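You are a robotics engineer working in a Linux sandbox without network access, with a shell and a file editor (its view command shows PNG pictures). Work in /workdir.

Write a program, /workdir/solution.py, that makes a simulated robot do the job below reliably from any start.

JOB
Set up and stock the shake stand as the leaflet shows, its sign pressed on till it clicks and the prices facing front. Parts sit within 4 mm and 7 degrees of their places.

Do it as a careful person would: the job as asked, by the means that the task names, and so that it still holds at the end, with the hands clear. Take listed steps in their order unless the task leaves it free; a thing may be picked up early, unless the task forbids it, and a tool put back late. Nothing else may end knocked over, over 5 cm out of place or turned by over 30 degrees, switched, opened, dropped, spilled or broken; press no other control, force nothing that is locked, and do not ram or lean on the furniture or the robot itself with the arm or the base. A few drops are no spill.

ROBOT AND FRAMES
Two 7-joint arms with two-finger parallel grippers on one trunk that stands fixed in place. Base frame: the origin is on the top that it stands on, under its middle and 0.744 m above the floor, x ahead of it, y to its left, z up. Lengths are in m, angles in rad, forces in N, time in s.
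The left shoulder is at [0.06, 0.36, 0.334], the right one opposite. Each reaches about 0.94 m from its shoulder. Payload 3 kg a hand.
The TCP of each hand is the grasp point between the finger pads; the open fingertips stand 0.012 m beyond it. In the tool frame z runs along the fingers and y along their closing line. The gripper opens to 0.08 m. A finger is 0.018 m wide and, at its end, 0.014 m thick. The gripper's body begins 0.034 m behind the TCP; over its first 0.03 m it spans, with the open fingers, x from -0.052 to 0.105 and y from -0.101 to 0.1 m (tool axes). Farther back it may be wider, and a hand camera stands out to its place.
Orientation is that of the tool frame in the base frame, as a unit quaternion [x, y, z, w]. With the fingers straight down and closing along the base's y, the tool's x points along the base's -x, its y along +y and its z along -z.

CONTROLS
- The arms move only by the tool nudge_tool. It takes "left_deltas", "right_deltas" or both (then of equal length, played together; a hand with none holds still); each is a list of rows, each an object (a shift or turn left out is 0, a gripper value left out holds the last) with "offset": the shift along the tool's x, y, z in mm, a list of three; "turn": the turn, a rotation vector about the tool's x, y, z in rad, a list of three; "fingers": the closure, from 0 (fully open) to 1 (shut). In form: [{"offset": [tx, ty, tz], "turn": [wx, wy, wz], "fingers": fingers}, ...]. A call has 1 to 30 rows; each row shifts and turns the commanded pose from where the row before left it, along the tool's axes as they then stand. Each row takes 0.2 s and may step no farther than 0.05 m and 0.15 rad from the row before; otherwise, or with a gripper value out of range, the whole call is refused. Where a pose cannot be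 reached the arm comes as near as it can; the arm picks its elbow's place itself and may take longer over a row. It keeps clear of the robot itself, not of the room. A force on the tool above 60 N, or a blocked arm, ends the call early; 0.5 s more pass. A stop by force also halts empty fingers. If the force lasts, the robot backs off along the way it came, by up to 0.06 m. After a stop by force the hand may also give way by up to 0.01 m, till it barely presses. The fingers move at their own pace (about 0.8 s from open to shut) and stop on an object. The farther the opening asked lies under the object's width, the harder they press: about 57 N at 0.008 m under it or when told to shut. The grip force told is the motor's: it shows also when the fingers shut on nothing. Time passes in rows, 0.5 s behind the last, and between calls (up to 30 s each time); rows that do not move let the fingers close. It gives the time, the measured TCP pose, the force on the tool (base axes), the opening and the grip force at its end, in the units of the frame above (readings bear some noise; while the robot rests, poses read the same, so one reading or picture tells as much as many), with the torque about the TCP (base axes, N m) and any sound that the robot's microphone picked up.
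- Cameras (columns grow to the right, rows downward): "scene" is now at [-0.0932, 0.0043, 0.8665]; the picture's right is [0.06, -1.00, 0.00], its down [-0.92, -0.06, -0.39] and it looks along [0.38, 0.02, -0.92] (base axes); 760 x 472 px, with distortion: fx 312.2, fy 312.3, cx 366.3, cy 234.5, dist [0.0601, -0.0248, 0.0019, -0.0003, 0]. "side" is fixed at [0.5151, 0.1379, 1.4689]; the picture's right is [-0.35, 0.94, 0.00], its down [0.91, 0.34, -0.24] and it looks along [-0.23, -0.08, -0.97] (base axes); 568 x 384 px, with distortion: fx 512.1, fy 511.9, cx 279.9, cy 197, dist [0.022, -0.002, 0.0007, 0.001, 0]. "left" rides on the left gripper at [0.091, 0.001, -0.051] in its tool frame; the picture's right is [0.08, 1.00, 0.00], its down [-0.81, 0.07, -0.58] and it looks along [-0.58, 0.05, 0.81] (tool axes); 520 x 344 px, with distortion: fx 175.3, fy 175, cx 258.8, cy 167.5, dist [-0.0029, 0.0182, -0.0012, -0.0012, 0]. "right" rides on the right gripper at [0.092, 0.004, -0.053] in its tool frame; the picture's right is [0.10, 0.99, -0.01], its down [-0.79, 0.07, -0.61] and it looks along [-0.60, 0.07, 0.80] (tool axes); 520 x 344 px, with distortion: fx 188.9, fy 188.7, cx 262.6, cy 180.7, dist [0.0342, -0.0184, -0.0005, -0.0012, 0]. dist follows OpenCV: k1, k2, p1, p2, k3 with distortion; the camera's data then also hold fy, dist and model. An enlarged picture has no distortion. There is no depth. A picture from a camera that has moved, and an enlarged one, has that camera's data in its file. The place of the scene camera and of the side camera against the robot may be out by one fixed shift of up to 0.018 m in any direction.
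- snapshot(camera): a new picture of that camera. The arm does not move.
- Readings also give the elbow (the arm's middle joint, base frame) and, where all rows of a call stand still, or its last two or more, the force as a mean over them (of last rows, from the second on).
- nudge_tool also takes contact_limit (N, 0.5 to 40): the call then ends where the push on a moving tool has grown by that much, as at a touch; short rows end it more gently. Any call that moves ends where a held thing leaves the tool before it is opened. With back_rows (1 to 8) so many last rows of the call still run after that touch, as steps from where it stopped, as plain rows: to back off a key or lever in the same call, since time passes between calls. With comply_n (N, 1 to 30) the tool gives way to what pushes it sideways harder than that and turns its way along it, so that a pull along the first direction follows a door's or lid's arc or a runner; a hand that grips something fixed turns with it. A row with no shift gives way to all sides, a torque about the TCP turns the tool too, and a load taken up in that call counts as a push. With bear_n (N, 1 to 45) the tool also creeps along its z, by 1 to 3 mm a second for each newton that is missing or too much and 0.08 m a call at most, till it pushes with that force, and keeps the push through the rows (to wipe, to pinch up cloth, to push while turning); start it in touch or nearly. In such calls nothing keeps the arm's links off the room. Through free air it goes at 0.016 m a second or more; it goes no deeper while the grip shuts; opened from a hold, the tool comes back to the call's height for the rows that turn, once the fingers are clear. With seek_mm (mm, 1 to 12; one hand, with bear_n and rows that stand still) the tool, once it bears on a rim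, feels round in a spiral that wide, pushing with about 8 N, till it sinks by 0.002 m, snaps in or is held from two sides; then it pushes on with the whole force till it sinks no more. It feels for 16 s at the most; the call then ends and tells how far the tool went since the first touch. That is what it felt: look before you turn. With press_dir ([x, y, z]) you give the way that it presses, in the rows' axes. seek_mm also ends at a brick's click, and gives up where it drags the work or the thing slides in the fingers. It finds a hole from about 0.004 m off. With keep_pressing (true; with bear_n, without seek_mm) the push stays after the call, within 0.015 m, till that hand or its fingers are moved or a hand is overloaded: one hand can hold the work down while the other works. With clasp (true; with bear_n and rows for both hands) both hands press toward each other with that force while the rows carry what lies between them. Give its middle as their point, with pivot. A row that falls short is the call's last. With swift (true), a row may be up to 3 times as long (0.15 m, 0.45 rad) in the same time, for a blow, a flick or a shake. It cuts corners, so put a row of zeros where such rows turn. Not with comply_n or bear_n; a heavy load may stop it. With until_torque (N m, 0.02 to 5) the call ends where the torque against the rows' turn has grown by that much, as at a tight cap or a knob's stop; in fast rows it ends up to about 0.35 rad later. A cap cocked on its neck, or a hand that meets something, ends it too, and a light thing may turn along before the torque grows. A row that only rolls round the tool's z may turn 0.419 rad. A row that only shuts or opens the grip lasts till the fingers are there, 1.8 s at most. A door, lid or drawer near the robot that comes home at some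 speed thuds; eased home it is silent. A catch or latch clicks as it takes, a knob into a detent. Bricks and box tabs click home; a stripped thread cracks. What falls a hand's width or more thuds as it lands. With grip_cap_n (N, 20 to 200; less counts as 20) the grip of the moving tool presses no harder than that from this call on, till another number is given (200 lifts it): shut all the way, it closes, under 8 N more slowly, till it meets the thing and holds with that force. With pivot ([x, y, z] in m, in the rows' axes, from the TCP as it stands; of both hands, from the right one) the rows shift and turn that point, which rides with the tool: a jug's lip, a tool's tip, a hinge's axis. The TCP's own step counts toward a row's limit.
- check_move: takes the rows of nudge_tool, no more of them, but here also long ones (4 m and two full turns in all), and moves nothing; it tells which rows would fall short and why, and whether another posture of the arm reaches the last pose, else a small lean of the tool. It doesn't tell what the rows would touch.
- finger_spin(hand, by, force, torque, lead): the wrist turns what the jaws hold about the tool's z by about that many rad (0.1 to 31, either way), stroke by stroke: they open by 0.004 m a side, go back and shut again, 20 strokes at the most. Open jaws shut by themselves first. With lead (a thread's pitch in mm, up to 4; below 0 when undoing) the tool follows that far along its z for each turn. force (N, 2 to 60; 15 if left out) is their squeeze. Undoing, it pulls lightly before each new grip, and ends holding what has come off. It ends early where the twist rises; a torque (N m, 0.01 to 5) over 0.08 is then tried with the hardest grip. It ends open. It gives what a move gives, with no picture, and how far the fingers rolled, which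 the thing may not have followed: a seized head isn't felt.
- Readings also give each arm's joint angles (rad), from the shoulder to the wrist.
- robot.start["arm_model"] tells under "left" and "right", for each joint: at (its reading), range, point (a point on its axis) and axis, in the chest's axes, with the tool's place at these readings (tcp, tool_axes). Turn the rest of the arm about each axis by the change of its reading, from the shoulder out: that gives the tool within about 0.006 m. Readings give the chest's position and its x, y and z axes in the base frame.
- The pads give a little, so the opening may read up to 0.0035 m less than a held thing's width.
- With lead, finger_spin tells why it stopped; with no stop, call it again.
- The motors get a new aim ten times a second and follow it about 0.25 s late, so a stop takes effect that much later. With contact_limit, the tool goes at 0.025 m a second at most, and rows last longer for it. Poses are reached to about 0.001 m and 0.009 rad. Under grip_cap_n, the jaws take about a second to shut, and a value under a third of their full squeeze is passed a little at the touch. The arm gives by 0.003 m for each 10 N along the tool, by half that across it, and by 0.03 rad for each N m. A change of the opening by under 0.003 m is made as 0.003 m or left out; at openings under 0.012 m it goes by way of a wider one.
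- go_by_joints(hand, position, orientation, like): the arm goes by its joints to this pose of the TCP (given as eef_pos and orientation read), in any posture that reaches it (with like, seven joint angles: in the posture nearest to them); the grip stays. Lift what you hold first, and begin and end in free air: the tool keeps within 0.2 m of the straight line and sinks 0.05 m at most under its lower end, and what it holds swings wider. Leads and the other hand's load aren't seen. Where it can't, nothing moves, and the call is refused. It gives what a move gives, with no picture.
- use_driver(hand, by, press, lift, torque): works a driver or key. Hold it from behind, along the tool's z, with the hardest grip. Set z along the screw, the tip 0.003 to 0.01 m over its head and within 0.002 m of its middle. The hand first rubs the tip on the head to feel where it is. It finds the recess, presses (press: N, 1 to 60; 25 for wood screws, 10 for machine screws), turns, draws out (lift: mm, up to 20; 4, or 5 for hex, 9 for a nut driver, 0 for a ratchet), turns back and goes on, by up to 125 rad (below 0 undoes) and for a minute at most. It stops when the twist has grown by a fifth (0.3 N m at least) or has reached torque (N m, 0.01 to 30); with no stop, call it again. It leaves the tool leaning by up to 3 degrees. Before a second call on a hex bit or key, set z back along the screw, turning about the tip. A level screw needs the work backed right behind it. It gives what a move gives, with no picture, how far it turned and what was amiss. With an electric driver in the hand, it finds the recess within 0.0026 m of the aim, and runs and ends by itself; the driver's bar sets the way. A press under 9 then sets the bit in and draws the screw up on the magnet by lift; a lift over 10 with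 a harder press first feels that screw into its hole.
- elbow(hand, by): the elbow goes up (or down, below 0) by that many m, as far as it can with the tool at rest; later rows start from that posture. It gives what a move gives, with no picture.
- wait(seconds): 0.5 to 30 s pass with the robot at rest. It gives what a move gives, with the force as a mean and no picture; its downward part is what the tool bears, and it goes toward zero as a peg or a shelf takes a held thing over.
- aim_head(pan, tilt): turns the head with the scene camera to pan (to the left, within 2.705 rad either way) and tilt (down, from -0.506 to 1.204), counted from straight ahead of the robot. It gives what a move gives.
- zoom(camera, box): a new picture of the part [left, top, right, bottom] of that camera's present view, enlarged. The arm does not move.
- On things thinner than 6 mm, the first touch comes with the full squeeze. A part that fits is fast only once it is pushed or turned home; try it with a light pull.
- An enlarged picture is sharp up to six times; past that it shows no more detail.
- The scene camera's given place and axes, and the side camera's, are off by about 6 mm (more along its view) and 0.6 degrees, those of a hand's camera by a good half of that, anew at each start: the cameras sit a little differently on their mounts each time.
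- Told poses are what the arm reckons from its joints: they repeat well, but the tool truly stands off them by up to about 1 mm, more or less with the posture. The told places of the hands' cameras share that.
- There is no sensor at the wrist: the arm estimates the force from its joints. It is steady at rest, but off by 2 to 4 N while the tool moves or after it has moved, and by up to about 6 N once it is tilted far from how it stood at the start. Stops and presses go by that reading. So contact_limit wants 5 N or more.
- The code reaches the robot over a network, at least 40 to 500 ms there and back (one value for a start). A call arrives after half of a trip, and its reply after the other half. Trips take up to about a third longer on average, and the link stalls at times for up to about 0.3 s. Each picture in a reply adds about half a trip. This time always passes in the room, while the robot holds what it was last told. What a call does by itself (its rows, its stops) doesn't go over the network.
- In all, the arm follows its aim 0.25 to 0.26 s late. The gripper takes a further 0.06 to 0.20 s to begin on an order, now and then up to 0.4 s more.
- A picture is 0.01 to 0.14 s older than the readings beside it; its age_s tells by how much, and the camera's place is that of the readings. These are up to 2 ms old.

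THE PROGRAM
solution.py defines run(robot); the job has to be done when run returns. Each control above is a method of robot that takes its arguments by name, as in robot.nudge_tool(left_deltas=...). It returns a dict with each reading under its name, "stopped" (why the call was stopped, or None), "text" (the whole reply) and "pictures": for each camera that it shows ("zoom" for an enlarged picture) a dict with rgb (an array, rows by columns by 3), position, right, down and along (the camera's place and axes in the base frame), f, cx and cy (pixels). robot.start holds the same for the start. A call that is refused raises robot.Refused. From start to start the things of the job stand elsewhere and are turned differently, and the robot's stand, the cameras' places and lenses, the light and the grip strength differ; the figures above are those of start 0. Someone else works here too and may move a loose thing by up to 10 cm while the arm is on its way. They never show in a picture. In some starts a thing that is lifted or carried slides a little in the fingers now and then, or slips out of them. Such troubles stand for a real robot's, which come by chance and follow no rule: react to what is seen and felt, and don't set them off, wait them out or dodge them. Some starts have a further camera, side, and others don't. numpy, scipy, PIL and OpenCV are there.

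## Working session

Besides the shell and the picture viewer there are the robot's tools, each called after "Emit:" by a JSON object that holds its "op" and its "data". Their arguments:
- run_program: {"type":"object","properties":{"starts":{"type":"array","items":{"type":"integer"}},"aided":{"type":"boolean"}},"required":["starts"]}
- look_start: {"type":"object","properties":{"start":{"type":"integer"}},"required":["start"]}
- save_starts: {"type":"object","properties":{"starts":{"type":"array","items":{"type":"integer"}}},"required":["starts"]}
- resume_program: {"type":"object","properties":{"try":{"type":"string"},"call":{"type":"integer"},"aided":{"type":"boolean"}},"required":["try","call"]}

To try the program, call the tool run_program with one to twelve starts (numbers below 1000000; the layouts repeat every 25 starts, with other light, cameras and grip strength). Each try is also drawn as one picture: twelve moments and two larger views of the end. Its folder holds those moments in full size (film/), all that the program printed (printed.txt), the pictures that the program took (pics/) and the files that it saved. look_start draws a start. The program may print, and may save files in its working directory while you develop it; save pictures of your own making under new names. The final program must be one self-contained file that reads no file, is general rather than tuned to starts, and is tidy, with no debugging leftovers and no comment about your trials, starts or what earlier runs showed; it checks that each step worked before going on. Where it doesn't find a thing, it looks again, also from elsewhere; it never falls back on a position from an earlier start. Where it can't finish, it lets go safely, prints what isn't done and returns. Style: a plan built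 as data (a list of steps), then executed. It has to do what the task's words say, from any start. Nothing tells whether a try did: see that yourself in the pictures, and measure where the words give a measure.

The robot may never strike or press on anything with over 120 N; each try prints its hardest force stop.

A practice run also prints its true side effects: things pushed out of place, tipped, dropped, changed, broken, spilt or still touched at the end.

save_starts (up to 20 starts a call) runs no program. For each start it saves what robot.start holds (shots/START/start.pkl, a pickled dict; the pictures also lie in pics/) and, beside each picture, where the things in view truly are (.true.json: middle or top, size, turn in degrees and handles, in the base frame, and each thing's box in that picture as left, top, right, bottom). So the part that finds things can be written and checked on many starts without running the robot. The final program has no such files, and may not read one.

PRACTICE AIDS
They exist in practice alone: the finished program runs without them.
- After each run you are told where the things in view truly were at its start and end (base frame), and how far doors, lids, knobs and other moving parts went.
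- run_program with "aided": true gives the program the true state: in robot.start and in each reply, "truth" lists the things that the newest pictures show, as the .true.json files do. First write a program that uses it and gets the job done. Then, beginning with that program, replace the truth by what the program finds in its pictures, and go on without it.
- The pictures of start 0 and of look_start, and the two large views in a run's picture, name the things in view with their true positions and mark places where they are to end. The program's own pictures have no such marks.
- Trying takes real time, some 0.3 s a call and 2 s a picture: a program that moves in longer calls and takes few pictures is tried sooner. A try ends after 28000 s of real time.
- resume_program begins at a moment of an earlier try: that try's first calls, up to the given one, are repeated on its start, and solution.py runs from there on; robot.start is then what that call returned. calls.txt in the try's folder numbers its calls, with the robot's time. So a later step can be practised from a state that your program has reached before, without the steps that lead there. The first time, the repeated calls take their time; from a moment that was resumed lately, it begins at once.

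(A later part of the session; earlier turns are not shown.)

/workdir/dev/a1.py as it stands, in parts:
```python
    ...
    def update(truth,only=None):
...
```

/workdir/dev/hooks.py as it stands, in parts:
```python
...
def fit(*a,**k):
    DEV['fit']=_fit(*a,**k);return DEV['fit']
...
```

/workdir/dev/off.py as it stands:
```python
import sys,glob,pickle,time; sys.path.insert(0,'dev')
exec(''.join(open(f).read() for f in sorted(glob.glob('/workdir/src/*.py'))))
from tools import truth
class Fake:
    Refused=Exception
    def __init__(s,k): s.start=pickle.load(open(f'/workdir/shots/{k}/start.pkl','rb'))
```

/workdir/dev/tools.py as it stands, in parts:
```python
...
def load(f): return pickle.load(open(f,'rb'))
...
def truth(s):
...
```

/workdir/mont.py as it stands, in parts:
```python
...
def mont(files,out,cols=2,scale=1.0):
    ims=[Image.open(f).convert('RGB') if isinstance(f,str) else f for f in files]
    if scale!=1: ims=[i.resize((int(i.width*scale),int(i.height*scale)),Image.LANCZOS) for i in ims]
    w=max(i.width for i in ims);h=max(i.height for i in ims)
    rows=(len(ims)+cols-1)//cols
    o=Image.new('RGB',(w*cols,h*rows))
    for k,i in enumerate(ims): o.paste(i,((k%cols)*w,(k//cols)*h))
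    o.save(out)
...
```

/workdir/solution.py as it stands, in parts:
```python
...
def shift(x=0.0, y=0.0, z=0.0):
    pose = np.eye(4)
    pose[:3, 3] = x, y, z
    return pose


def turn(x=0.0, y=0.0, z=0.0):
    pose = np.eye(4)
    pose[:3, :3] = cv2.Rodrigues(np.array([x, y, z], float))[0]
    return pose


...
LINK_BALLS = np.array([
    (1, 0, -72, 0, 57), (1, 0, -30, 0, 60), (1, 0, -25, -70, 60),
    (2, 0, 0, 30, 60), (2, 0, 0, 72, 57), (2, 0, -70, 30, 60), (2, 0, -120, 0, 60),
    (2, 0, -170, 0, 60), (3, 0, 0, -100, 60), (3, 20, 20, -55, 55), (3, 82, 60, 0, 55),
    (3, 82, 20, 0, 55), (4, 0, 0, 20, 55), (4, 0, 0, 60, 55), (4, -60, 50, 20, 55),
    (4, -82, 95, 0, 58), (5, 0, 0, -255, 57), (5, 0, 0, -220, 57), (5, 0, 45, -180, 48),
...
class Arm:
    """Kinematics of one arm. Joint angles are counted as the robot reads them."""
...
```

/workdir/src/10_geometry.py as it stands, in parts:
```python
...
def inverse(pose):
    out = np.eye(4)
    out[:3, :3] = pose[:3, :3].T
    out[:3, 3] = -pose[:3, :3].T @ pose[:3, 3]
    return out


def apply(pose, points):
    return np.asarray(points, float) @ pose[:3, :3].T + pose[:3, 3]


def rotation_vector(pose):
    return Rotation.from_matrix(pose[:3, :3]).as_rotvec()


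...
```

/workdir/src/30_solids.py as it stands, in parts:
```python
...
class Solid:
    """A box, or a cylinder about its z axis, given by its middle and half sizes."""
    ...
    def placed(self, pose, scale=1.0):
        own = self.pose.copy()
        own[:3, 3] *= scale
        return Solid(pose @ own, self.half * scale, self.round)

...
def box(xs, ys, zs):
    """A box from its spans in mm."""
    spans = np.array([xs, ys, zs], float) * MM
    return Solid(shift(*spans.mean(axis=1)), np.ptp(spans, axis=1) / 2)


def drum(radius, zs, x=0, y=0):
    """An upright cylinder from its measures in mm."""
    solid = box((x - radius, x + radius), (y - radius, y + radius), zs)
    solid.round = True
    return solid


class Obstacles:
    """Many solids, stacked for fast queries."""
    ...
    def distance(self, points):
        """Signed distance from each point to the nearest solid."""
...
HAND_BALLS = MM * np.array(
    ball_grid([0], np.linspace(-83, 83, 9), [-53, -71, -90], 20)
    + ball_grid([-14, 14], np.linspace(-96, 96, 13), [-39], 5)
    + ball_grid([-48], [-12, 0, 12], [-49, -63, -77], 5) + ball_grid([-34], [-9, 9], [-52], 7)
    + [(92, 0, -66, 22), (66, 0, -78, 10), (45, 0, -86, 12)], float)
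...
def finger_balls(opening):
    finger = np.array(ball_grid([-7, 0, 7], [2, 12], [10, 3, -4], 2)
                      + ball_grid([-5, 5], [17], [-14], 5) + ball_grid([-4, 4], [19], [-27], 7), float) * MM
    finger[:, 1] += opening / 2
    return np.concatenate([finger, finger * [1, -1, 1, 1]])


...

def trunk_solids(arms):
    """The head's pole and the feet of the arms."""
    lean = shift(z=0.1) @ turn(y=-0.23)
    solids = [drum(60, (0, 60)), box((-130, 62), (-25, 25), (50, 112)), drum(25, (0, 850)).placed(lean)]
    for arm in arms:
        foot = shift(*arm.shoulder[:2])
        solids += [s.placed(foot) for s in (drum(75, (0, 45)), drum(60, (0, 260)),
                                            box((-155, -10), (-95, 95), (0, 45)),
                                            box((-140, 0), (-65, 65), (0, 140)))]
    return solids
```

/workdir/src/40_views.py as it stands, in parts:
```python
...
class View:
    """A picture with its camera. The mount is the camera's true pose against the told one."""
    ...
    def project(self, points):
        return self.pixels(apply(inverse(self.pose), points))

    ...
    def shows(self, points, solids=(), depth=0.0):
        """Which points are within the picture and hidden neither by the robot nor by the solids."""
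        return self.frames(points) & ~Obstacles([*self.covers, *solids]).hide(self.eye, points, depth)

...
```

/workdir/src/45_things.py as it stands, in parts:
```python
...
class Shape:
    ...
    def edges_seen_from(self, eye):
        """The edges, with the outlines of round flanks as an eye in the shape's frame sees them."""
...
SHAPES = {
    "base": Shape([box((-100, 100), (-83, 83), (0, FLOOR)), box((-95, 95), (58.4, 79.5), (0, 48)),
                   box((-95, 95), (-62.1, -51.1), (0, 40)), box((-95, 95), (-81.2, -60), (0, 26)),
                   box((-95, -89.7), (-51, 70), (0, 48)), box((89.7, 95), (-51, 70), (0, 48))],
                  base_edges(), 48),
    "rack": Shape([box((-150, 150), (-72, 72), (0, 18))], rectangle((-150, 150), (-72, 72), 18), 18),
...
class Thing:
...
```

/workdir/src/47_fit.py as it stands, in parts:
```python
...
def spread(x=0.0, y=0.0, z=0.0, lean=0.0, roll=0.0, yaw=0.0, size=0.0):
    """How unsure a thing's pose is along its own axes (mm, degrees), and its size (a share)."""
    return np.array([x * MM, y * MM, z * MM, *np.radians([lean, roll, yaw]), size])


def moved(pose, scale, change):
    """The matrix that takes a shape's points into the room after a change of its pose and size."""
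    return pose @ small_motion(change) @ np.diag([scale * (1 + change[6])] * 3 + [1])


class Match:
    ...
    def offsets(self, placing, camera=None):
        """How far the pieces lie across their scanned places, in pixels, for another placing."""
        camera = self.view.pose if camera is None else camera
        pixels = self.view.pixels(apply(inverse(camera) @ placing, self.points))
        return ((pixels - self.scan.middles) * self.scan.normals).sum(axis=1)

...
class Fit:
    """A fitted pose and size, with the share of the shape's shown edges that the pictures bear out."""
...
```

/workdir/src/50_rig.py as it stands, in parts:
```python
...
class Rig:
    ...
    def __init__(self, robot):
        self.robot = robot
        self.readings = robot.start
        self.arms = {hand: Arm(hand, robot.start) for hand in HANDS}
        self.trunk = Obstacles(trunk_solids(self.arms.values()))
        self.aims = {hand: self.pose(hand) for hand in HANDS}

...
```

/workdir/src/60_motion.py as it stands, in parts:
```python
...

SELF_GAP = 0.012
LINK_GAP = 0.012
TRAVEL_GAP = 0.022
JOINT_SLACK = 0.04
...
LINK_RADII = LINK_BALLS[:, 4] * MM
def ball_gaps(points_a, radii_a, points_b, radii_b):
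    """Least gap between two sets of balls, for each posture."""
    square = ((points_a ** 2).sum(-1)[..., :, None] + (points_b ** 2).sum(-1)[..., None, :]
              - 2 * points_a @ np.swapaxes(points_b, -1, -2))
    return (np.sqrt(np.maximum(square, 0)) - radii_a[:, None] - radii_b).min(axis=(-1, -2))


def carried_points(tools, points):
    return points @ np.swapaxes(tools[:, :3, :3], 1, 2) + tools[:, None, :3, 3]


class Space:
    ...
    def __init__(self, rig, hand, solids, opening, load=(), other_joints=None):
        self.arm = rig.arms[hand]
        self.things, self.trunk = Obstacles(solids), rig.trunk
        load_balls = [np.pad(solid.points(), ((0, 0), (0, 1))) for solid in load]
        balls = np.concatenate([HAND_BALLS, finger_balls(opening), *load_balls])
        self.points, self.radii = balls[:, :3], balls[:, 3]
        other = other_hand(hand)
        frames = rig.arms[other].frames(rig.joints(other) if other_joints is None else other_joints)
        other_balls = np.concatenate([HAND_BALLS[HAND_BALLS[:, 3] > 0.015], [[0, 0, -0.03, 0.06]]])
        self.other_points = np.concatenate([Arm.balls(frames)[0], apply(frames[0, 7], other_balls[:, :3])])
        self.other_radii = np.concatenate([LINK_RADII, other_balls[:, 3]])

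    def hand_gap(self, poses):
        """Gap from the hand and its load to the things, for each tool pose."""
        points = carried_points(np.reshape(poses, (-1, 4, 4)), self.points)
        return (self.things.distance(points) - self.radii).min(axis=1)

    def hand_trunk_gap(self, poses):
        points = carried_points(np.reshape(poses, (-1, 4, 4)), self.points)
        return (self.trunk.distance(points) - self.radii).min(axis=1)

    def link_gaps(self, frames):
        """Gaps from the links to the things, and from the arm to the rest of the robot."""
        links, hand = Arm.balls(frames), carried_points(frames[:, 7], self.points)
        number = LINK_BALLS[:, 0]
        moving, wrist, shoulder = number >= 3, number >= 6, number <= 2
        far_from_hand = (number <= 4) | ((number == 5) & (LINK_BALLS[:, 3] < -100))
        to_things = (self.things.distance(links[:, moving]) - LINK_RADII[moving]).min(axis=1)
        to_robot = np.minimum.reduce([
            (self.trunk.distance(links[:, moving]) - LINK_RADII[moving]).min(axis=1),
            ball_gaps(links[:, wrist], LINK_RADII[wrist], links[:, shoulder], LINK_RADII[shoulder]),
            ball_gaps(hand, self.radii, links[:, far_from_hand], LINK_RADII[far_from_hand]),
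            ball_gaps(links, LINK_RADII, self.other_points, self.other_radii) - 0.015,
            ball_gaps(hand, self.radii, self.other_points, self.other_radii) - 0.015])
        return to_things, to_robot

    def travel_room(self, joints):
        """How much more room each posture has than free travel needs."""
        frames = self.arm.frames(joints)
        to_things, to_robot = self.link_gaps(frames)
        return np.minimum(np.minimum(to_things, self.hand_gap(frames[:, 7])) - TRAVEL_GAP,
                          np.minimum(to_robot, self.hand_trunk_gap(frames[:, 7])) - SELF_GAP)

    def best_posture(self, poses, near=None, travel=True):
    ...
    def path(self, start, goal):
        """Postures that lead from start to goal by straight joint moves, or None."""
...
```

View /workdir/start0/pics/000_scene.png

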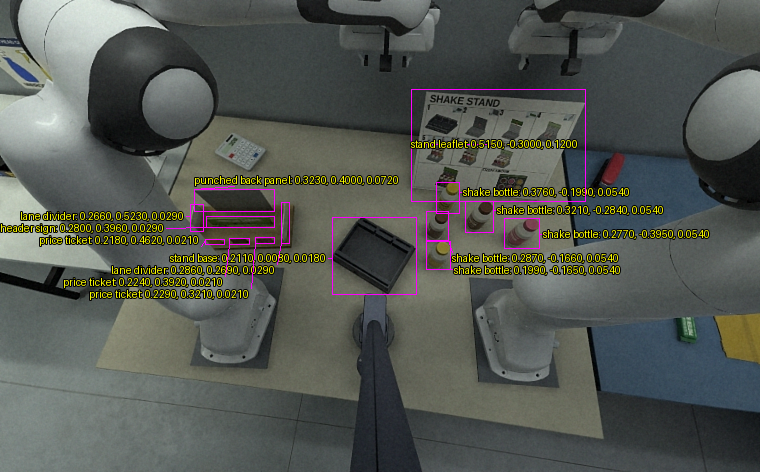

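```bash
cd /workdir && ls runs && grep -n -B3 -A3 "!" runs/015_start5/log.txt | cut -c1-400 | head -60; cat dev/layouts.py dev/study.py dev/tools.py show.py mont.py
```

```text
002_start0
003_start0
004_start0
006_start0
007_start5
008_start5
009_start5
010_start5
011_start5
012_start5
013_start5
014_start5
015_start5
83-[229|537|370]    ODD POSTURE right [-1.937, 0.056, -0.878, 2.133, -1.948, 0.326, -2.545] [-1.61, 0.043, -0.057, 2.041, -1.908, 0.02, -2.109] [-1.264, 0.047, -0.401, 2.037, -1.936, 0.017, -2.065]
84-[230|539|372]    ODD POSTURE right [-1.264, 0.047, -0.401, 2.037, -1.936, 0.017, -2.065] [-1.283, 0.03, 0.764, 1.949, -1.867, -0.287, -1.672] [-0.826, 0.024, 0.298, 1.953, -1.833, -0.298, -1.702]
85-[231|542|373]    ODD POSTURE right [-0.826, 0.024, 0.298, 1.953, -1.833, -0.298, -1.702] [-0.857, 0.608, 1.075, 2.368, -1.487, 0.373, -2.053] [-0.815, 0.237, 0.574, 2.115, -1.653, -0.061, -1.859]
86:[231|544|373]    ! go_by_joints stopped (right hand): the force on the tool passed its limit at 92 N (the readings are from after the stop); t None
87-[231|544|373] 5-2 unreachable
88-[232|544|375]    ODD POSTURE right [-0.815, 0.237, 0.574, 2.115, -1.653, -0.061, -1.859] [-1.091, -0.045, 2.115, 2.157, -2.712, -0.358, -1.12] [-0.948, -0.054, 1.962, 2.161, -2.681, -0.363, -1.152]
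89-[233|547|375]    REFUSED go_by_joints was refused: it found no way there; nothing moved right [-0.948, -0.054, 1.962, 2.161, -2.681, -0.363, -1.152] [-0.909, 0.819, 1.313, 2.908, -1.821, -0.239, 1.403]
def layout(k):
    t={}
    for j in(k,k+25,k+50,k+75):
        for n,v in truth(j).items():
            for a in v:
                L=t.setdefault(n,[])
                if not any(np.hypot(*np.subtract(a['centre'],b['centre'])[:2])<0.01 for b in L): L.append(a)
    b=t['base'][0];s=b['size'][0]/0.2;z=b['foot_top_z'][0]
    P=lambda a,zz=z:shift(*a['centre'][:2],zz)@turn(z=np.radians(a['yaw']))
    rack=P(t['sign'][0])@HALF_TURN@shift(y=-4.5*s*MM)
    L=t.get('leaflet',[dict(centre=[0.62,-0.2,0.13],size=[0.42,0.2,0.27],yaw=-90)])[0]
    flips=[abs((a['yaw']-t['sign'][0]['yaw']+180)%360-180)>90 for a in sorted(t['ticket'],key=lambda a:apply(inverse(rack),a['centre'])[0])]
    return dict(s=s,z=z,base=P(b),rack=rack,bottles=[P(a) for a in t['bottle']],leaflet=L,flips=flips)
def things_of(l):
    s=l['s'];at=lambda T,x,y,z:T@shift(x*s*MM,y*s*MM,z*s*MM)
    B,R=l['base'],l['rack'];Q=turn(z=np.pi/2)
    jobs=[(Thing('panel',at(R,0,55,6)@turn(x=0.05)),at(B,0,PANEL_SLOT,FLOOR)),(Thing('sign',at(R,0,4.5,6)),at(B,0,PANEL_SLOT,FLOOR+138))]
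    jobs+=[(Thing('divider',at(R,135*k,0,6)@Q),at(B,30.35*k,TRAY_MIDDLE,FLOOR)@Q) for k in(-1,1)]
    spots=[at(B,x,y,FLOOR) for y in ROWS.values() for x in LANES]
    jobs+=[(Thing('bottle',p),g) for p,g in zip(l['bottles'],spots)]
    jobs+=[(Thing('ticket',at(R,75*(k-1),-55,6)@(np.eye(4) if l['flips'][k] else HALF_TURN)),at(B,LANES[lane],TICKET_SLOT,FLOOR+4)) for k,lane in((2,1),(0,2),(1,0))]
    L=l['leaflet']
    fixed=[Solid(shift(*L['centre'])@turn(z=np.radians(L['yaw']))@turn(x=-np.arctan2(L['size'][1],L['size'][2]))@shift(y=0.077),np.array([L['size'][0]/2,0.08,np.hypot(*L['size'][1:])/2])),box((-500,1000),(-1500,1500),(-100,l['z']*1000)),box((L['centre'][0]*1000+115,1500),(-1500,1500),(-100,2000)),box((-500,1000),(L['centre'][1]*1000+990,1500),(0,250))]
    return [Thing('base',B),Thing('rack',R)],jobs,fixed
exec(open('dev/off.py').read());exec(open('dev/layouts.py').read())
rig=Rig(Fake(0));PARK=np.array([-1.2,-0.3,0,2.1,0,1.3,0])
import os;KINDS=os.environ.get('K','panel sign divider bottle ticket')
def study(l,name):
    stay,jobs,fixed=things_of(l);s=l['s'];out=[];t0=time.time()
    for part,goal in jobs:
        others=[t for t in stay+[j[0] for j in jobs] if t is not part and not(part.kind==t.kind=='ticket' and t.colour)]
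        solids=fixed+[x for t in others for x in t.solids(s)]
        best=(np.inf,);why=set()
        if part.kind not in KINDS: part.pose=goal;continue
        for g in grips_of(part.kind,s):
            if g.cost+1.2>best[0]: break
            for h in HANDS:
                e=Space(rig,h,solids,g.opening,other_joints=PARK);ld=Space(rig,h,solids,g.width,part.solids(s,inverse(g.pose)),PARK)
                a=best_approach(e,ld,part.pose,part.shape.symmetries(),g)
                e=Space(rig,h,solids,max(g.width+0.006,0.014),other_joints=PARK)
                b=best_approach(e,ld,goal,part.shape.symmetries(),g,dict(divider=0.05,bottle=0.07,ticket=0.02).get(part.kind,0.03),-l['base'][:3,1]*dict(panel=0,sign=0,ticket=0.3,bottle=0.6,divider=0.7)[part.kind],a.joints)
                why|={h[0]+n for n,c in(('pick',a),('place',b)) if c.cost<99}
                c=g.cost+a.cost+b.cost
                if c<best[0]: best=(c,h[0],round(np.degrees(np.arcsin(g.pose[2,0]))))
        out.append(part.kind[:2]+(':%.1f%s%d'%best if best[0]<99 else ':FAIL'+str(why)))
        part.pose=goal;part.colour='x'
    print(name,' '.join(out),'%.0fs'%(time.time()-t0),flush=True)
if __name__=='__main__':
  for k in map(int,sys.argv[1:]): study(layout(k),k)
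import numpy as np, cv2, pickle
from PIL import Image
from scipy.spatial.transform import Rotation as Rot
def load(f): return pickle.load(open(f,'rb'))
def axes(p): return np.array([p['right'],p['down'],p['along']]).T
def proj(p,P):
    q=(np.asarray(P,float).reshape(-1,3)-p['position'])@axes(p)
    K=np.array([[p['f'],0,p['cx']],[0,p.get('fy',p['f']),p['cy']],[0,0,1]])
    x=q[:,0]/q[:,2];y=q[:,1]/q[:,2]
    if 'dist' in p:
        k1,k2,p1,p2,k3=p['dist'];r=x*x+y*y;g=1+k1*r+k2*r*r
        x,y=x*g+2*p1*x*y+p2*(r+2*x*x),y*g+p1*(r+2*y*y)+2*p2*x*y
    return np.c_[x*K[0,0]+K[0,2],y*K[1,1]+K[1,2]]
def rect(p,o,u,v,ur,vr,res=0.00025,grid=0.01,gain=1):
    us=np.arange(ur[0],ur[1],res);vs=np.arange(vr[0],vr[1],res)
    U,V=np.meshgrid(us,vs)
    P=o+U[...,None]*u+V[...,None]*v
    uv=proj(p,P).reshape(*U.shape,2).astype(np.float32)
    im=cv2.remap(p['rgb'],uv[...,0],uv[...,1],cv2.INTER_CUBIC)
    im=np.clip(im*float(gain),0,255).astype(np.uint8)
    if grid:
        ov=im.copy()
        for g in np.arange(np.ceil(ur[0]/grid),ur[1]/grid):
            x=int(round((g*grid-ur[0])/res));cv2.line(ov,(x,0),(x,len(vs)),(255,255,0) if g%5 else (255,0,0),1)
        for g in np.arange(np.ceil(vr[0]/grid),vr[1]/grid):
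            y=int(round((g*grid-vr[0])/res));cv2.line(ov,(0,y),(len(us),y),(255,255,0) if g%5 else (255,0,0),1)
        im=cv2.addWeighted(im,0.75,ov,0.25,0)
        for g in np.arange(np.ceil(ur[0]/grid),ur[1]/grid):
            if g%2==0: cv2.putText(im,str(int(round(g*grid*1000))),(int((g*grid-ur[0])/res)-8,12),0,0.4,(0,255,255))
        for g in np.arange(np.ceil(vr[0]/grid),vr[1]/grid):
            if g%2==0: cv2.putText(im,str(int(round(g*grid*1000))),(0,int((g*grid-vr[0])/res)+4),0,0.4,(0,255,255))
    return im
def pose(st,h): return np.array(st[h+'_eef_pos']),Rot.from_quat(st[h+'_orientation']).as_matrix()
def rotz(a): return Rot.from_rotvec([0,0,a]).as_matrix()
import json,glob
def truth(s):
    th={}
    for f in glob.glob(f'/workdir/shots/{s}/pics/*.true.json'):
        for t in json.load(open(f))['things']:
            if 'size' in t: th[(t['name'],tuple(t['centre']))]=t
    out={}
    for k in sorted(th): out.setdefault(k[0].split()[-1],[]).append(th[k])
    return out
import sys,pickle,numpy as np
from PIL import Image,ImageDraw
from mont import mont
ims=[]
for f in sys.argv[3:]:
    a=pickle.load(open(f,'rb'))['rgb'] if f.endswith('pkl') else np.array(Image.open(f).convert('RGB'))
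    a=np.clip(a*(230/np.percentile(a,99)),0,255).astype(np.uint8)
    w=int(520*float(sys.argv[2]));i=Image.fromarray(a).resize((w,w*a.shape[0]//a.shape[1]),Image.LANCZOS);ImageDraw.Draw(i).text((2,2),f.split('/')[-1],fill='red');ims.append(i)
mont(ims,'v/a.png',int(sys.argv[1]))
import sys
from PIL import Image
def mont(files,out,cols=2,scale=1.0):
    ims=[Image.open(f).convert('RGB') if isinstance(f,str) else f for f in files]
    if scale!=1: ims=[i.resize((int(i.width*scale),int(i.height*scale)),Image.LANCZOS) for i in ims]
    w=max(i.width for i in ims);h=max(i.height for i in ims)
    rows=(len(ims)+cols-1)//cols
    o=Image.new('RGB',(w*cols,h*rows))
    for k,i in enumerate(ims): o.paste(i,((k%cols)*w,(k//cols)*h))
    o.save(out)
if __name__=='__main__':
    mont(sys.argv[4:],sys.argv[1],int(sys.argv[2]),float(sys.argv[3]))
```

```bash
cd /workdir && python3 - <<'E'
import re
s=open('src/60_motion.py').read()
s=s.replace('''SELF_GAP = 0.012
''','''SELF_GAP = 0.012
FOLD_GAP = 0.032
''')
s=s.replace('''        moving, wrist, shoulder = number >= 3, number >= 6, number <= 2
        far_from_hand''','''        moving, wrist, shoulder = number >= 3, number >= 5, number <= 2
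        far_from_hand''')
s=s.replace('''    def travel_room(self, joints):
        """How much more room each posture has than free travel needs."""
        frames = self.arm.frames(joints)
        to_things, to_robot = self.link_gaps(frames)
        return np.minimum(np.minimum(to_things, self.hand_gap(frames[:, 7])) - TRAVEL_GAP,
                          np.minimum(to_robot, self.hand_trunk_gap(frames[:, 7])) - SELF_GAP)
''','''    def fold_gap(self, frames):
        """Gap from the forearm and the bare hand to the shoulder and the arms' feet."""
        links, number = Arm.balls(frames), LINK_BALLS[:, 0]
        points = np.concatenate([links[:, number >= 5], carried_points(frames[:, 7], self.bare[:, :3])], axis=1)
        radii = np.concatenate([LINK_RADII[number >= 5], self.bare[:, 3] + 0.01])
        return np.minimum(ball_gaps(points, radii, links[:, number <= 2], LINK_RADII[number <= 2]),
                          (self.feet.distance(points) - radii).min(axis=1))

    def travel_room(self, joints):
        """How much more room each posture has than free travel needs."""
        frames = self.arm.frames(joints)
        to_things, to_robot = self.link_gaps(frames)
        return np.minimum.reduce([np.minimum(to_things, self.hand_gap(frames[:, 7])) - TRAVEL_GAP,
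                                  np.minimum(to_robot, self.hand_trunk_gap(frames[:, 7])) - SELF_GAP,
                                  self.fold_gap(frames) - FOLD_GAP])
''')
s=s.replace('''        self.things, self.trunk = Obstacles(solids), rig.trunk
        load_balls = [np.pad(solid.points(), ((0, 0), (0, 1))) for solid in load]
        balls = np.concatenate([HAND_BALLS, finger_balls(opening), *load_balls])
''','''        self.things, self.trunk, self.feet = Obstacles(solids), rig.trunk, rig.feet
        self.bare = np.concatenate([HAND_BALLS, finger_balls(opening)])
        balls = np.concatenate([self.bare, *[np.pad(solid.points(), ((0, 0), (0, 1))) for solid in load]])
''')
open('src/60_motion.py','w').write(s)
s=open('src/30_solids.py').read()
s=s[:s.index('def trunk_solids')]+'''def feet_solids(arms):
    foot = (drum(75, (0, 45)), drum(60, (0, 260)),
            box((-155, -10), (-95, 95), (0, 45)), box((-140, 0), (-65, 65), (0, 140)))
    return [solid.placed(shift(*arm.shoulder[:2])) for arm in arms for solid in foot]


def trunk_solids(arms):
    """The head's pole and the feet of the arms."""
    lean = shift(z=0.1) @ turn(y=-0.23)
    return [drum(60, (0, 60)), box((-130, 62), (-25, 25), (50, 112)), drum(25, (0, 850)).placed(lean),
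            *feet_solids(arms)]
'''
open('src/30_solids.py','w').write(s)
s=open('src/50_rig.py').read()
s=s.replace('''        self.aims = {hand: self.pose''','''        self.feet = Obstacles(feet_solids(self.arms.values()))
        self.aims = {hand: self.pose''')
open('src/50_rig.py','w').write(s)
E
cat src/*.py dev/hooks.py dev/a2.py > solution.py; python3 -c "import solution"
```

```text
(no output)
```

Emit:
{"op": "run_program", "data": {"starts": [5], "aided": true}}

```text
start 5: the program ran to its end; ended at 121 s after 65 calls; force stops 0; side effects: shake back is still touched; picture: runs/016_start5/film.png
truly, at the start (base frame, m): stand base middle [0.392, -0.178, 0.02], turned 106.0 degrees; punched back panel middle [0.503, 0.143, 0.073], turned -70.0 degrees; lane divider middle [0.416, 0.244, 0.03], turned 110.0 degrees; lane divider middle [0.502, 0.01, 0.03], turned 110.0 degrees; price ticket middle [0.411, 0.109, 0.023], turned 110.0 degrees; shake bottle middle [0.248, -0.358, 0.055], turned 93.0 degrees; shake bottle middle [0.172, -0.616, 0.055], turned -103.0 degrees; price ticket middle [0.435, 0.044, 0.023], turned 110.0 degrees; shake bottle middle [0.293, -0.434, 0.055], turned -85.0 degrees; shake bottle middle [0.347, -0.507, 0.055], turned 24.0 degrees; price ticket middle [0.387, 0.174, 0.023], turned 110.0 degrees; shake bottle middle [0.378, -0.662, 0.055], turned 5.0 degrees; shake bottle middle [0.421, -0.383, 0.055], turned 109.0 degrees; header sign middle [0.463, 0.129, 0.03], turned 110.0 degrees; stand leaflet middle [0.63, -0.555, 0.14], turned -90.0 degrees; slotted block middle [0.459, 0.127, 0.006], turned -70.0 degrees
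truly, at the end (base frame, m): stand base middle [0.392, -0.178, 0.02], turned 106.0 degrees; punched back panel middle [0.328, -0.191, 0.11], turned -74.0 degrees; lane divider middle [0.415, 0.244, 0.03], turned 110.0 degrees; lane divider middle [0.502, 0.01, 0.03], turned 110.0 degrees; price ticket middle [0.411, 0.109, 0.023], turned 110.0 degrees; shake bottle middle [0.248, -0.358, 0.055], turned 93.0 degrees; shake bottle middle [0.172, -0.616, 0.055], turned -103.0 degrees; price ticket middle [0.435, 0.044, 0.023], turned 110.0 degrees; shake bottle middle [0.293, -0.434, 0.055], turned -85.0 degrees; shake bottle middle [0.347, -0.507, 0.055], turned 24.0 degrees; price ticket middle [0.387, 0.174, 0.023], turned 110.0 degrees; shake bottle middle [0.378, -0.662, 0.055], turned 5.0 degrees; shake bottle middle [0.421, -0.383, 0.055], turned 109.0 degrees; header sign middle [0.463, 0.129, 0.03], turned 110.0 degrees; slotted block middle [0.459, 0.127, 0.006], turned -70.0 degrees
truly, parts that move: purple trigger turns from 0 (shut) to 20 (open) degrees: -0 at the start, -0 to -0 on the way, -0 at the end; yellow trigger turns from 0 (shut) to 20 (open) degrees: -0 at the start, -0 to -0 on the way, -0 at the end
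```

```bash
cd /workdir && d=$(ls -d runs/* | tail -1); echo $d; cut -c1-260 $d/log.txt
```

```text
runs/016_start5
[4|3|3]    ODD POSTURE left [0.597, 0.335, -0.005, 1.585, 0.002, 1.222, 0.592] [-0.302, 0.018, -0.002, 1.842, 0.001, 1.261, 0.296] [-0.168, 0.019, -0.136, 1.84, 0.002, 1.265, 0.295]
[28|58|41]    ODD POSTURE left [0.206, 0.45, 0.445, 1.738, 0.482, 1.241, 0.623] [0.476, -0.063, 0.312, 2.418, 0.768, 0.541, -2.623] [0.34, -0.065, 0.447, 2.414, 0.771, 0.548, -2.625]
[39|84|57] calibrated 0.9128604924015851 -0.001687829089540203 TRUE [0.2, 0.5, -0.2] yaw 0.5 tilt 0 {'left': ([-3.0, 2.3, -2.0], [1.9, -0.3, 2.4]), 'right': ([2.6, -3.2, 3.1], [-8.0, -0.8, 7.0]), 'scene': ([0.0, 0.0, 0.0], [0.0, 0.0, 0.0])}
[46|95|65]   measure rack [12, 13] True 0.74 moved [4.1, 0.4, 0.0] [0.0, 0.0, -0.3] TRUE [-7.7, 1.7, -0.5] yaw -0.1 tilt 0
[46|95|65]   measure rack [12, 13] True 0.73 moved [0.0, -0.0, 0.0] [0.0, 0.0, -0.0] TRUE [-7.7, 1.7, -0.5] yaw -0.1 tilt 0
[46|95|65]   measure panel [12, 13] True 0.78 moved [-4.3, 0.9, 0.1] [2.9, -0.0, 0.2] TRUE [-3.3, 0.9, 0.7] yaw -0.3 tilt 3
[46|95|65]   measure sign [12, 13] True 0.90 moved [-4.7, -0.8, -0.0] [-2.5, 0.0, 0.0] TRUE [-3.5, 1.7, -0.1] yaw -0.2 tilt 0
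[46|95|65]   measure divider [12, 13] True 0.93 moved [0.6, 4.5, 0.4] [-4.0, -0.0, 0.1] TRUE [0.9, 2.7, -0.4] yaw -0.2 tilt 0
[46|95|65]   measure divider [12, 13] True 0.94 moved [0.9, 3.3, 0.9] [-2.5, -0.0, 0.1] TRUE [0.8, 1.9, -1.1] yaw -0.2 tilt 0
[46|95|65]   measure ticket [12, 13] True 0.84 moved [7.3, -0.1, 0.1] [0.4, -0.0, 0.1] TRUE [0.9, -0.3, -0.0] yaw -0.2 tilt 0
[46|95|65]   measure ticket [12, 13] True 0.81 moved [6.1, -1.1, 0.1] [-1.8, 0.0, -0.1] TRUE [1.2, -0.2, -0.1] yaw -0.0 tilt 0
[46|95|65]   measure ticket [12, 13] True 0.86 moved [5.8, -0.9, 0.1] [-0.7, 0.0, -0.0] TRUE [0.6, -0.1, -0.1] yaw -0.1 tilt 0
[46|95|66] panel (0, 72.4, 14.0) (np.float64(0.3005282205953089), 'left') 0.5s
[50|100|69]   measure panel [14] True 0.89 moved [0.4, 0.6, 0.3] [0.3, 0.0, -0.2] TRUE [-3.7, 0.6, 0.4] yaw -0.2 tilt 3
[54|106|72]    shut open 0.0026 grip 27.7 F [-0.1, 0.0, 0.0] M [-0.16, -0.16, -0.11]
[59|114|81]    carried open 0.0026 grip 28.4 F [0.7, 0.8, -2.0] M [-0.3, 0.24, -0.03]
[60|114|82]   in hand TRUE [-3.3, -0.2, 0.1] yaw -0.5 tilt 0
[60|114|82]   measure panel [15] True 0.72 moved [6.5, -0.2, 2.6] [-0.0, 1.2, -0.0] TRUE [-11.2, 0.0, -2.7] yaw -0.5 tilt 0
[61|114|83]   measure base [16] True 0.93 moved [-0.1, -0.4, 0.0] [0.0, 0.0, 0.0] TRUE [0.3, 0.9, -0.2] yaw 0.4 tilt 0
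[63|118|87]    err [-0.2, 0.1, -0.1] [-2.8, -0.4, 3.6]
[64|119|88]    err [-0.3, -0.1, 0.6] [-2.8, -0.4, 3.6]
[65|121|91]    ! nudge_tool stopped in row 5 (left hand): the force on the tool changed by as much as was asked; the commanded pose now li None
[65|121|91]    down open 0.0026 grip 28.1 F [0.4, -0.6, -0.7] M [0.13, 0.14, 0.12]
[65|121|91]    left over [-0.1  0.  29.9]
```

```bash
cd /workdir && python3 - <<'E'
import pickle,glob,numpy as np
seen={}
for f in sorted(glob.glob('runs/016_start5/p0*.pkl')):
    d=pickle.load(open(f,'rb'))
    for t in d['truth']:
        if 'size' in t: seen.setdefault((t['name'],tuple(t['centre'])),t)
for k in sorted(seen): print({a:b for a,b in seen[k].items() if a!='box'})
import sys;sys.path.insert(0,'dev')
from tools import truth
for k in range(12):
    t=truth(k);print(k,{n:v[0]['size'] for n,v in t.items() if n in('base','panel','sign','divider','ticket','bottle','block')})
E
```

```text
{'name': 'calculator', 'centre': [0.629, 0.312, 0.008], 'size': [0.098, 0.139, 0.019], 'yaw': -61.0, 'tilt': 0, 'foot_top_z': [-0.002, 0.017]}
{'name': 'header sign', 'centre': [0.463, 0.129, 0.03], 'size': [0.17, 0.009, 0.054], 'yaw': 110.0, 'tilt': 0, 'foot_top_z': [0.004, 0.057]}
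{'name': 'lane divider', 'centre': [0.415, 0.244, 0.03], 'size': [0.003, 0.111, 0.054], 'yaw': 110.0, 'tilt': 0, 'foot_top_z': [0.004, 0.057]}
{'name': 'lane divider', 'centre': [0.416, 0.244, 0.03], 'size': [0.003, 0.111, 0.054], 'yaw': 110.0, 'tilt': 0, 'foot_top_z': [0.004, 0.057]}
{'name': 'lane divider', 'centre': [0.502, 0.01, 0.03], 'size': [0.003, 0.111, 0.054], 'yaw': 110.0, 'tilt': 0, 'foot_top_z': [0.004, 0.057]}
{'name': 'price ticket', 'centre': [0.387, 0.174, 0.023], 'size': [0.042, 0.004, 0.039], 'yaw': 110.0, 'tilt': 0, 'foot_top_z': [0.004, 0.042]}
{'name': 'price ticket', 'centre': [0.411, 0.109, 0.023], 'size': [0.042, 0.004, 0.039], 'yaw': 110.0, 'tilt': 0, 'foot_top_z': [0.004, 0.042]}
{'name': 'price ticket', 'centre': [0.435, 0.044, 0.023], 'size': [0.042, 0.004, 0.039], 'yaw': 110.0, 'tilt': 0, 'foot_top_z': [0.004, 0.042]}
{'name': 'punched back panel', 'centre': [0.328, -0.192, 0.14], 'size': [0.163, 0.003, 0.139], 'yaw': -75.0, 'tilt': 0, 'foot_top_z': [0.071, 0.209]}
{'name': 'punched back panel', 'centre': [0.503, 0.143, 0.073], 'size': [0.163, 0.003, 0.139], 'yaw': -70.0, 'tilt': 3, 'foot_top_z': [0.004, 0.142]}
{'name': 'shake bottle', 'centre': [0.172, -0.616, 0.055], 'size': [0.046, 0.046, 0.115], 'yaw': -103.0, 'tilt': 0, 'foot_top_z': [-0.002, 0.113]}
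{'name': 'shake bottle', 'centre': [0.248, -0.358, 0.055], 'size': [0.046, 0.046, 0.115], 'yaw': 93.0, 'tilt': 0, 'foot_top_z': [-0.002, 0.113]}
{'name': 'shake bottle', 'centre': [0.293, -0.434, 0.055], 'size': [0.046, 0.046, 0.115], 'yaw': -85.0, 'tilt': 0, 'foot_top_z': [-0.002, 0.113]}
{'name': 'shake bottle', 'centre': [0.347, -0.507, 0.055], 'size': [0.046, 0.046, 0.115], 'yaw': 24.0, 'tilt': 0, 'foot_top_z': [-0.002, 0.113]}
{'name': 'shake bottle', 'centre': [0.378, -0.662, 0.055], 'size': [0.046, 0.046, 0.115], 'yaw': 5.0, 'tilt': 0, 'foot_top_z': [-0.002, 0.113]}
{'name': 'shake bottle', 'centre': [0.421, -0.383, 0.055], 'size': [0.046, 0.046, 0.115], 'yaw': 109.0, 'tilt': 0, 'foot_top_z': [-0.002, 0.113]}
{'name': 'slotted block', 'centre': [0.459, 0.127, 0.006], 'size': [0.277, 0.133, 0.017], 'yaw': -70.0, 'tilt': 0, 'foot_top_z': [-0.002, 0.015]}
{'name': 'stand base', 'centre': [0.392, -0.178, 0.02], 'size': [0.185, 0.153, 0.044], 'yaw': 106.0, 'tilt': 0, 'foot_top_z': [-0.002, 0.042]}
{'name': 'stand leaflet', 'centre': [0.63, -0.555, 0.14], 'size': [0.45, 0.206, 0.284], 'yaw': -90.0, 'tilt': 0, 'foot_top_z': [-0.002, 0.282]}
{'name': 'yellow-collared spray head', 'centre': [0.324, 0.52, 0.097], 'size': [0.095, 0.034, 0.178], 'yaw': -90.0, 'tilt': 0, 'foot_top_z': [0.008, 0.186]}
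0 {'sign': [0.174, 0.009, 0.055], 'divider': [0.003, 0.113, 0.055], 'ticket': [0.043, 0.004, 0.04], 'panel': [0.166, 0.003, 0.142], 'bottle': [0.047, 0.047, 0.117], 'base': [0.189, 0.157, 0.045]}
1 {'sign': [0.184, 0.01, 0.058], 'divider': [0.003, 0.12, 0.058], 'ticket': [0.046, 0.004, 0.042], 'panel': [0.176, 0.003, 0.15], 'bottle': [0.05, 0.05, 0.124], 'base': [0.2, 0.166, 0.048]}
2 {'sign': [0.183, 0.01, 0.058], 'divider': [0.003, 0.119, 0.058], 'ticket': [0.046, 0.004, 0.042], 'panel': [0.175, 0.003, 0.149], 'bottle': [0.05, 0.05, 0.123], 'block': [0.299, 0.143, 0.018], 'base': [0.199, 0.165, 0.048]}
3 {'sign': [0.182, 0.01, 0.057], 'divider': [0.003, 0.119, 0.057], 'ticket': [0.045, 0.004, 0.041], 'panel': [0.174, 0.003, 0.148], 'bottle': [0.049, 0.049, 0.123], 'base': [0.198, 0.164, 0.047]}
4 {'sign': [0.187, 0.01, 0.059], 'divider': [0.003, 0.122, 0.059], 'ticket': [0.047, 0.004, 0.043], 'panel': [0.179, 0.003, 0.152], 'bottle': [0.051, 0.051, 0.126], 'base': [0.203, 0.169, 0.049]}
5 {'sign': [0.17, 0.009, 0.054], 'divider': [0.003, 0.111, 0.054], 'ticket': [0.042, 0.004, 0.039], 'panel': [0.163, 0.003, 0.139], 'bottle': [0.046, 0.046, 0.115], 'block': [0.277, 0.133, 0.017], 'base': [0.185, 0.153, 0.044]}
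6 {'sign': [0.189, 0.01, 0.06], 'divider': [0.003, 0.123, 0.06], 'ticket': [0.047, 0.004, 0.043], 'panel': [0.181, 0.003, 0.154], 'bottle': [0.051, 0.051, 0.127], 'block': [0.308, 0.148, 0.018], 'base': [0.205, 0.17, 0.049]}
7 {'sign': [0.195, 0.011, 0.061], 'divider': [0.003, 0.127, 0.061], 'ticket': [0.049, 0.004, 0.044], 'panel': [0.186, 0.003, 0.159], 'bottle': [0.053, 0.053, 0.131], 'base': [0.212, 0.176, 0.051]}
8 {'sign': [0.177, 0.01, 0.056], 'divider': [0.003, 0.115, 0.056], 'ticket': [0.044, 0.004, 0.04], 'panel': [0.169, 0.003, 0.144], 'bottle': [0.048, 0.048, 0.119], 'block': [0.288, 0.138, 0.017], 'base': [0.192, 0.159, 0.046]}
9 {'sign': [0.178, 0.01, 0.056], 'divider': [0.003, 0.116, 0.056], 'ticket': [0.045, 0.004, 0.041], 'panel': [0.171, 0.003, 0.145], 'bottle': [0.048, 0.048, 0.12], 'base': [0.194, 0.161, 0.047]}
10 {'sign': [0.189, 0.01, 0.06], 'divider': [0.003, 0.123, 0.06], 'ticket': [0.047, 0.004, 0.043], 'panel': [0.181, 0.003, 0.154], 'bottle': [0.051, 0.051, 0.127], 'block': [0.308, 0.148, 0.018], 'base': [0.205, 0.17, 0.049]}
11 {'sign': [0.192, 0.01, 0.061], 'divider': [0.003, 0.125, 0.061], 'ticket': [0.048, 0.004, 0.044], 'panel': [0.184, 0.003, 0.157], 'bottle': [0.052, 0.052, 0.13], 'block': [0.314, 0.151, 0.019], 'base': [0.209, 0.174, 0.05]}
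```

```bash
cd /workdir && cat > dev/ld.py <<'E'
exec(open('/workdir/dev/off.py').read())
from PIL import Image
from mont import mont
def rnd(a,k=1): return np.round(np.asarray(a,float),k).tolist()
def last(): return sorted(glob.glob('/workdir/runs/*'))[-1]
def ldv(run,n):
    if isinstance(run,int): run=glob.glob('/workdir/runs/%03d_*'%run)[0]
    d=pickle.load(open('%s/p%03d.pkl'%(run,n),'rb'));v=View.__new__(View);v.__dict__.update(d['view'])
    v.covers=[Solid(**s) for s in v.covers];v.image=v.rgb.astype(np.float32);v.d=d;v.things=[Thing(**t) for t in d['things']]
    return v
def draw(v,items,k=2,solids=(),gain=None):
    a=v.rgb*(gain or 230/np.percentile(v.rgb,99));im=cv2.resize(np.clip(a,0,255).astype(np.uint8),None,fx=k,fy=k,interpolation=cv2.INTER_CUBIC)
    for shape,pose,s in items:
        P=moved(pose,s,np.zeros(7));e=apply(P,shape.edges_seen_from(apply(np.linalg.inv(P),v.eye)))
        ok=v.shows(e.mean(1),[x.placed(pose,s) for x in shape.solids]+list(solids),0.0003)
        for (p,q),o in zip((v.project(e)+0.5)*k-0.5,ok):
            if o: m=p+(q-p)*0.5;cv2.line(im,tuple((p*16).astype(int).tolist()),tuple((m*16).astype(int).tolist()),(255,0,0),1,cv2.LINE_AA,4)
    cv2.putText(im,str(v.__dict__.get('n','')),(3,14),0,0.5,(0,255,255))
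    return Image.fromarray(im)
E
sed -i "s#sys.path.insert(0,'dev')#sys.path[:0]=['/workdir/dev','/workdir']#" dev/off.py
cat > dev/t7.py <<'E'
exec(open('dev/ld.py').read())
V=[ldv(16,n) for n in range(2,12)];sh=SHAPES['base'];P0=shift(0.3921,-0.178,-0.002)@turn(z=np.radians(105.6));ims=[]
for v in V:
    f=Fit(P0,0.924)
    for sp in(spread(4,4,4,yaw=1),spread(2,2,3,0.6,0.6,1),spread(2,2,3,0.6,0.6,1)): f=fit([v],sh,f.pose,f.scale,sp)
    m=f.matches[0];r=(m.offsets(moved(f.pose,f.scale,np.zeros(7)))-m.found)[m.weights>0]
    c=inverse(v.told)@f.pose;c0=inverse(v.told)@P0
    print(v.n,v.camera,'%.2f'%f.share,'rms px %.2f'%np.sqrt(np.mean(r**2)),'f',rnd(v.focal),'base in cam',rnd(c0[:3,3]*1000),'diff',rnd((c-c0)[:3,3]*1000),'rot',rnd(rotation_vector(c@inverse(c0))*1000))
    ims.append(draw(v,[(sh,f.pose,f.scale)],1))
mont(ims,'v/a.png',3)
E
python3 dev/t7.py
```

```text
2 right 0.98 rms px 0.41 f [416.3, 416.3] base in cam [-0.8, -112.4, 362.4] diff [-3.3, -1.0, 0.6] rot [9.5, -1.4, -5.8]
3 right 0.96 rms px 0.25 f [417.5, 417.5] base in cam [11.5, -124.7, 355.0] diff [-2.9, -1.4, 0.6] rot [6.9, -0.1, -4.2]
4 right 0.93 rms px 0.36 f [289.2, 289.2] base in cam [0.4, -83.6, 210.3] diff [-3.2, 0.9, -1.3] rot [6.8, -0.2, -6.7]
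5 right 0.98 rms px 0.38 f [238.8, 238.8] base in cam [-12.4, -68.7, 215.9] diff [-3.2, 0.7, -1.2] rot [10.2, 2.3, -4.7]
6 right 0.94 rms px 0.36 f [261.0, 261.0] base in cam [15.1, -71.1, 214.9] diff [-2.8, 0.9, -1.3] rot [8.2, 0.5, -7.4]
7 left 0.99 rms px 0.50 f [587.1, 587.1] base in cam [3.1, -56.0, 375.1] diff [2.1, -1.4, 5.5] rot [-0.0, -0.8, -1.4]
8 left 0.98 rms px 0.32 f [574.5, 574.5] base in cam [-12.3, -69.7, 369.3] diff [3.8, -2.6, 6.5] rot [-4.8, -0.0, -1.6]
9 left 0.91 rms px 0.32 f [249.7, 249.7] base in cam [7.2, -46.0, 220.8] diff [3.0, -3.0, 4.6] rot [-1.3, 2.5, -0.4]
10 left 0.97 rms px 0.37 f [314.7, 314.7] base in cam [-2.4, -49.3, 221.2] diff [3.0, -1.8, 5.1] rot [-2.2, -2.7, -3.6]
11 left 0.99 rms px 0.32 f [349.5, 349.5] base in cam [-2.8, -22.5, 224.4] diff [2.9, -3.1, 5.1] rot [-1.1, 2.0, -2.9]
```

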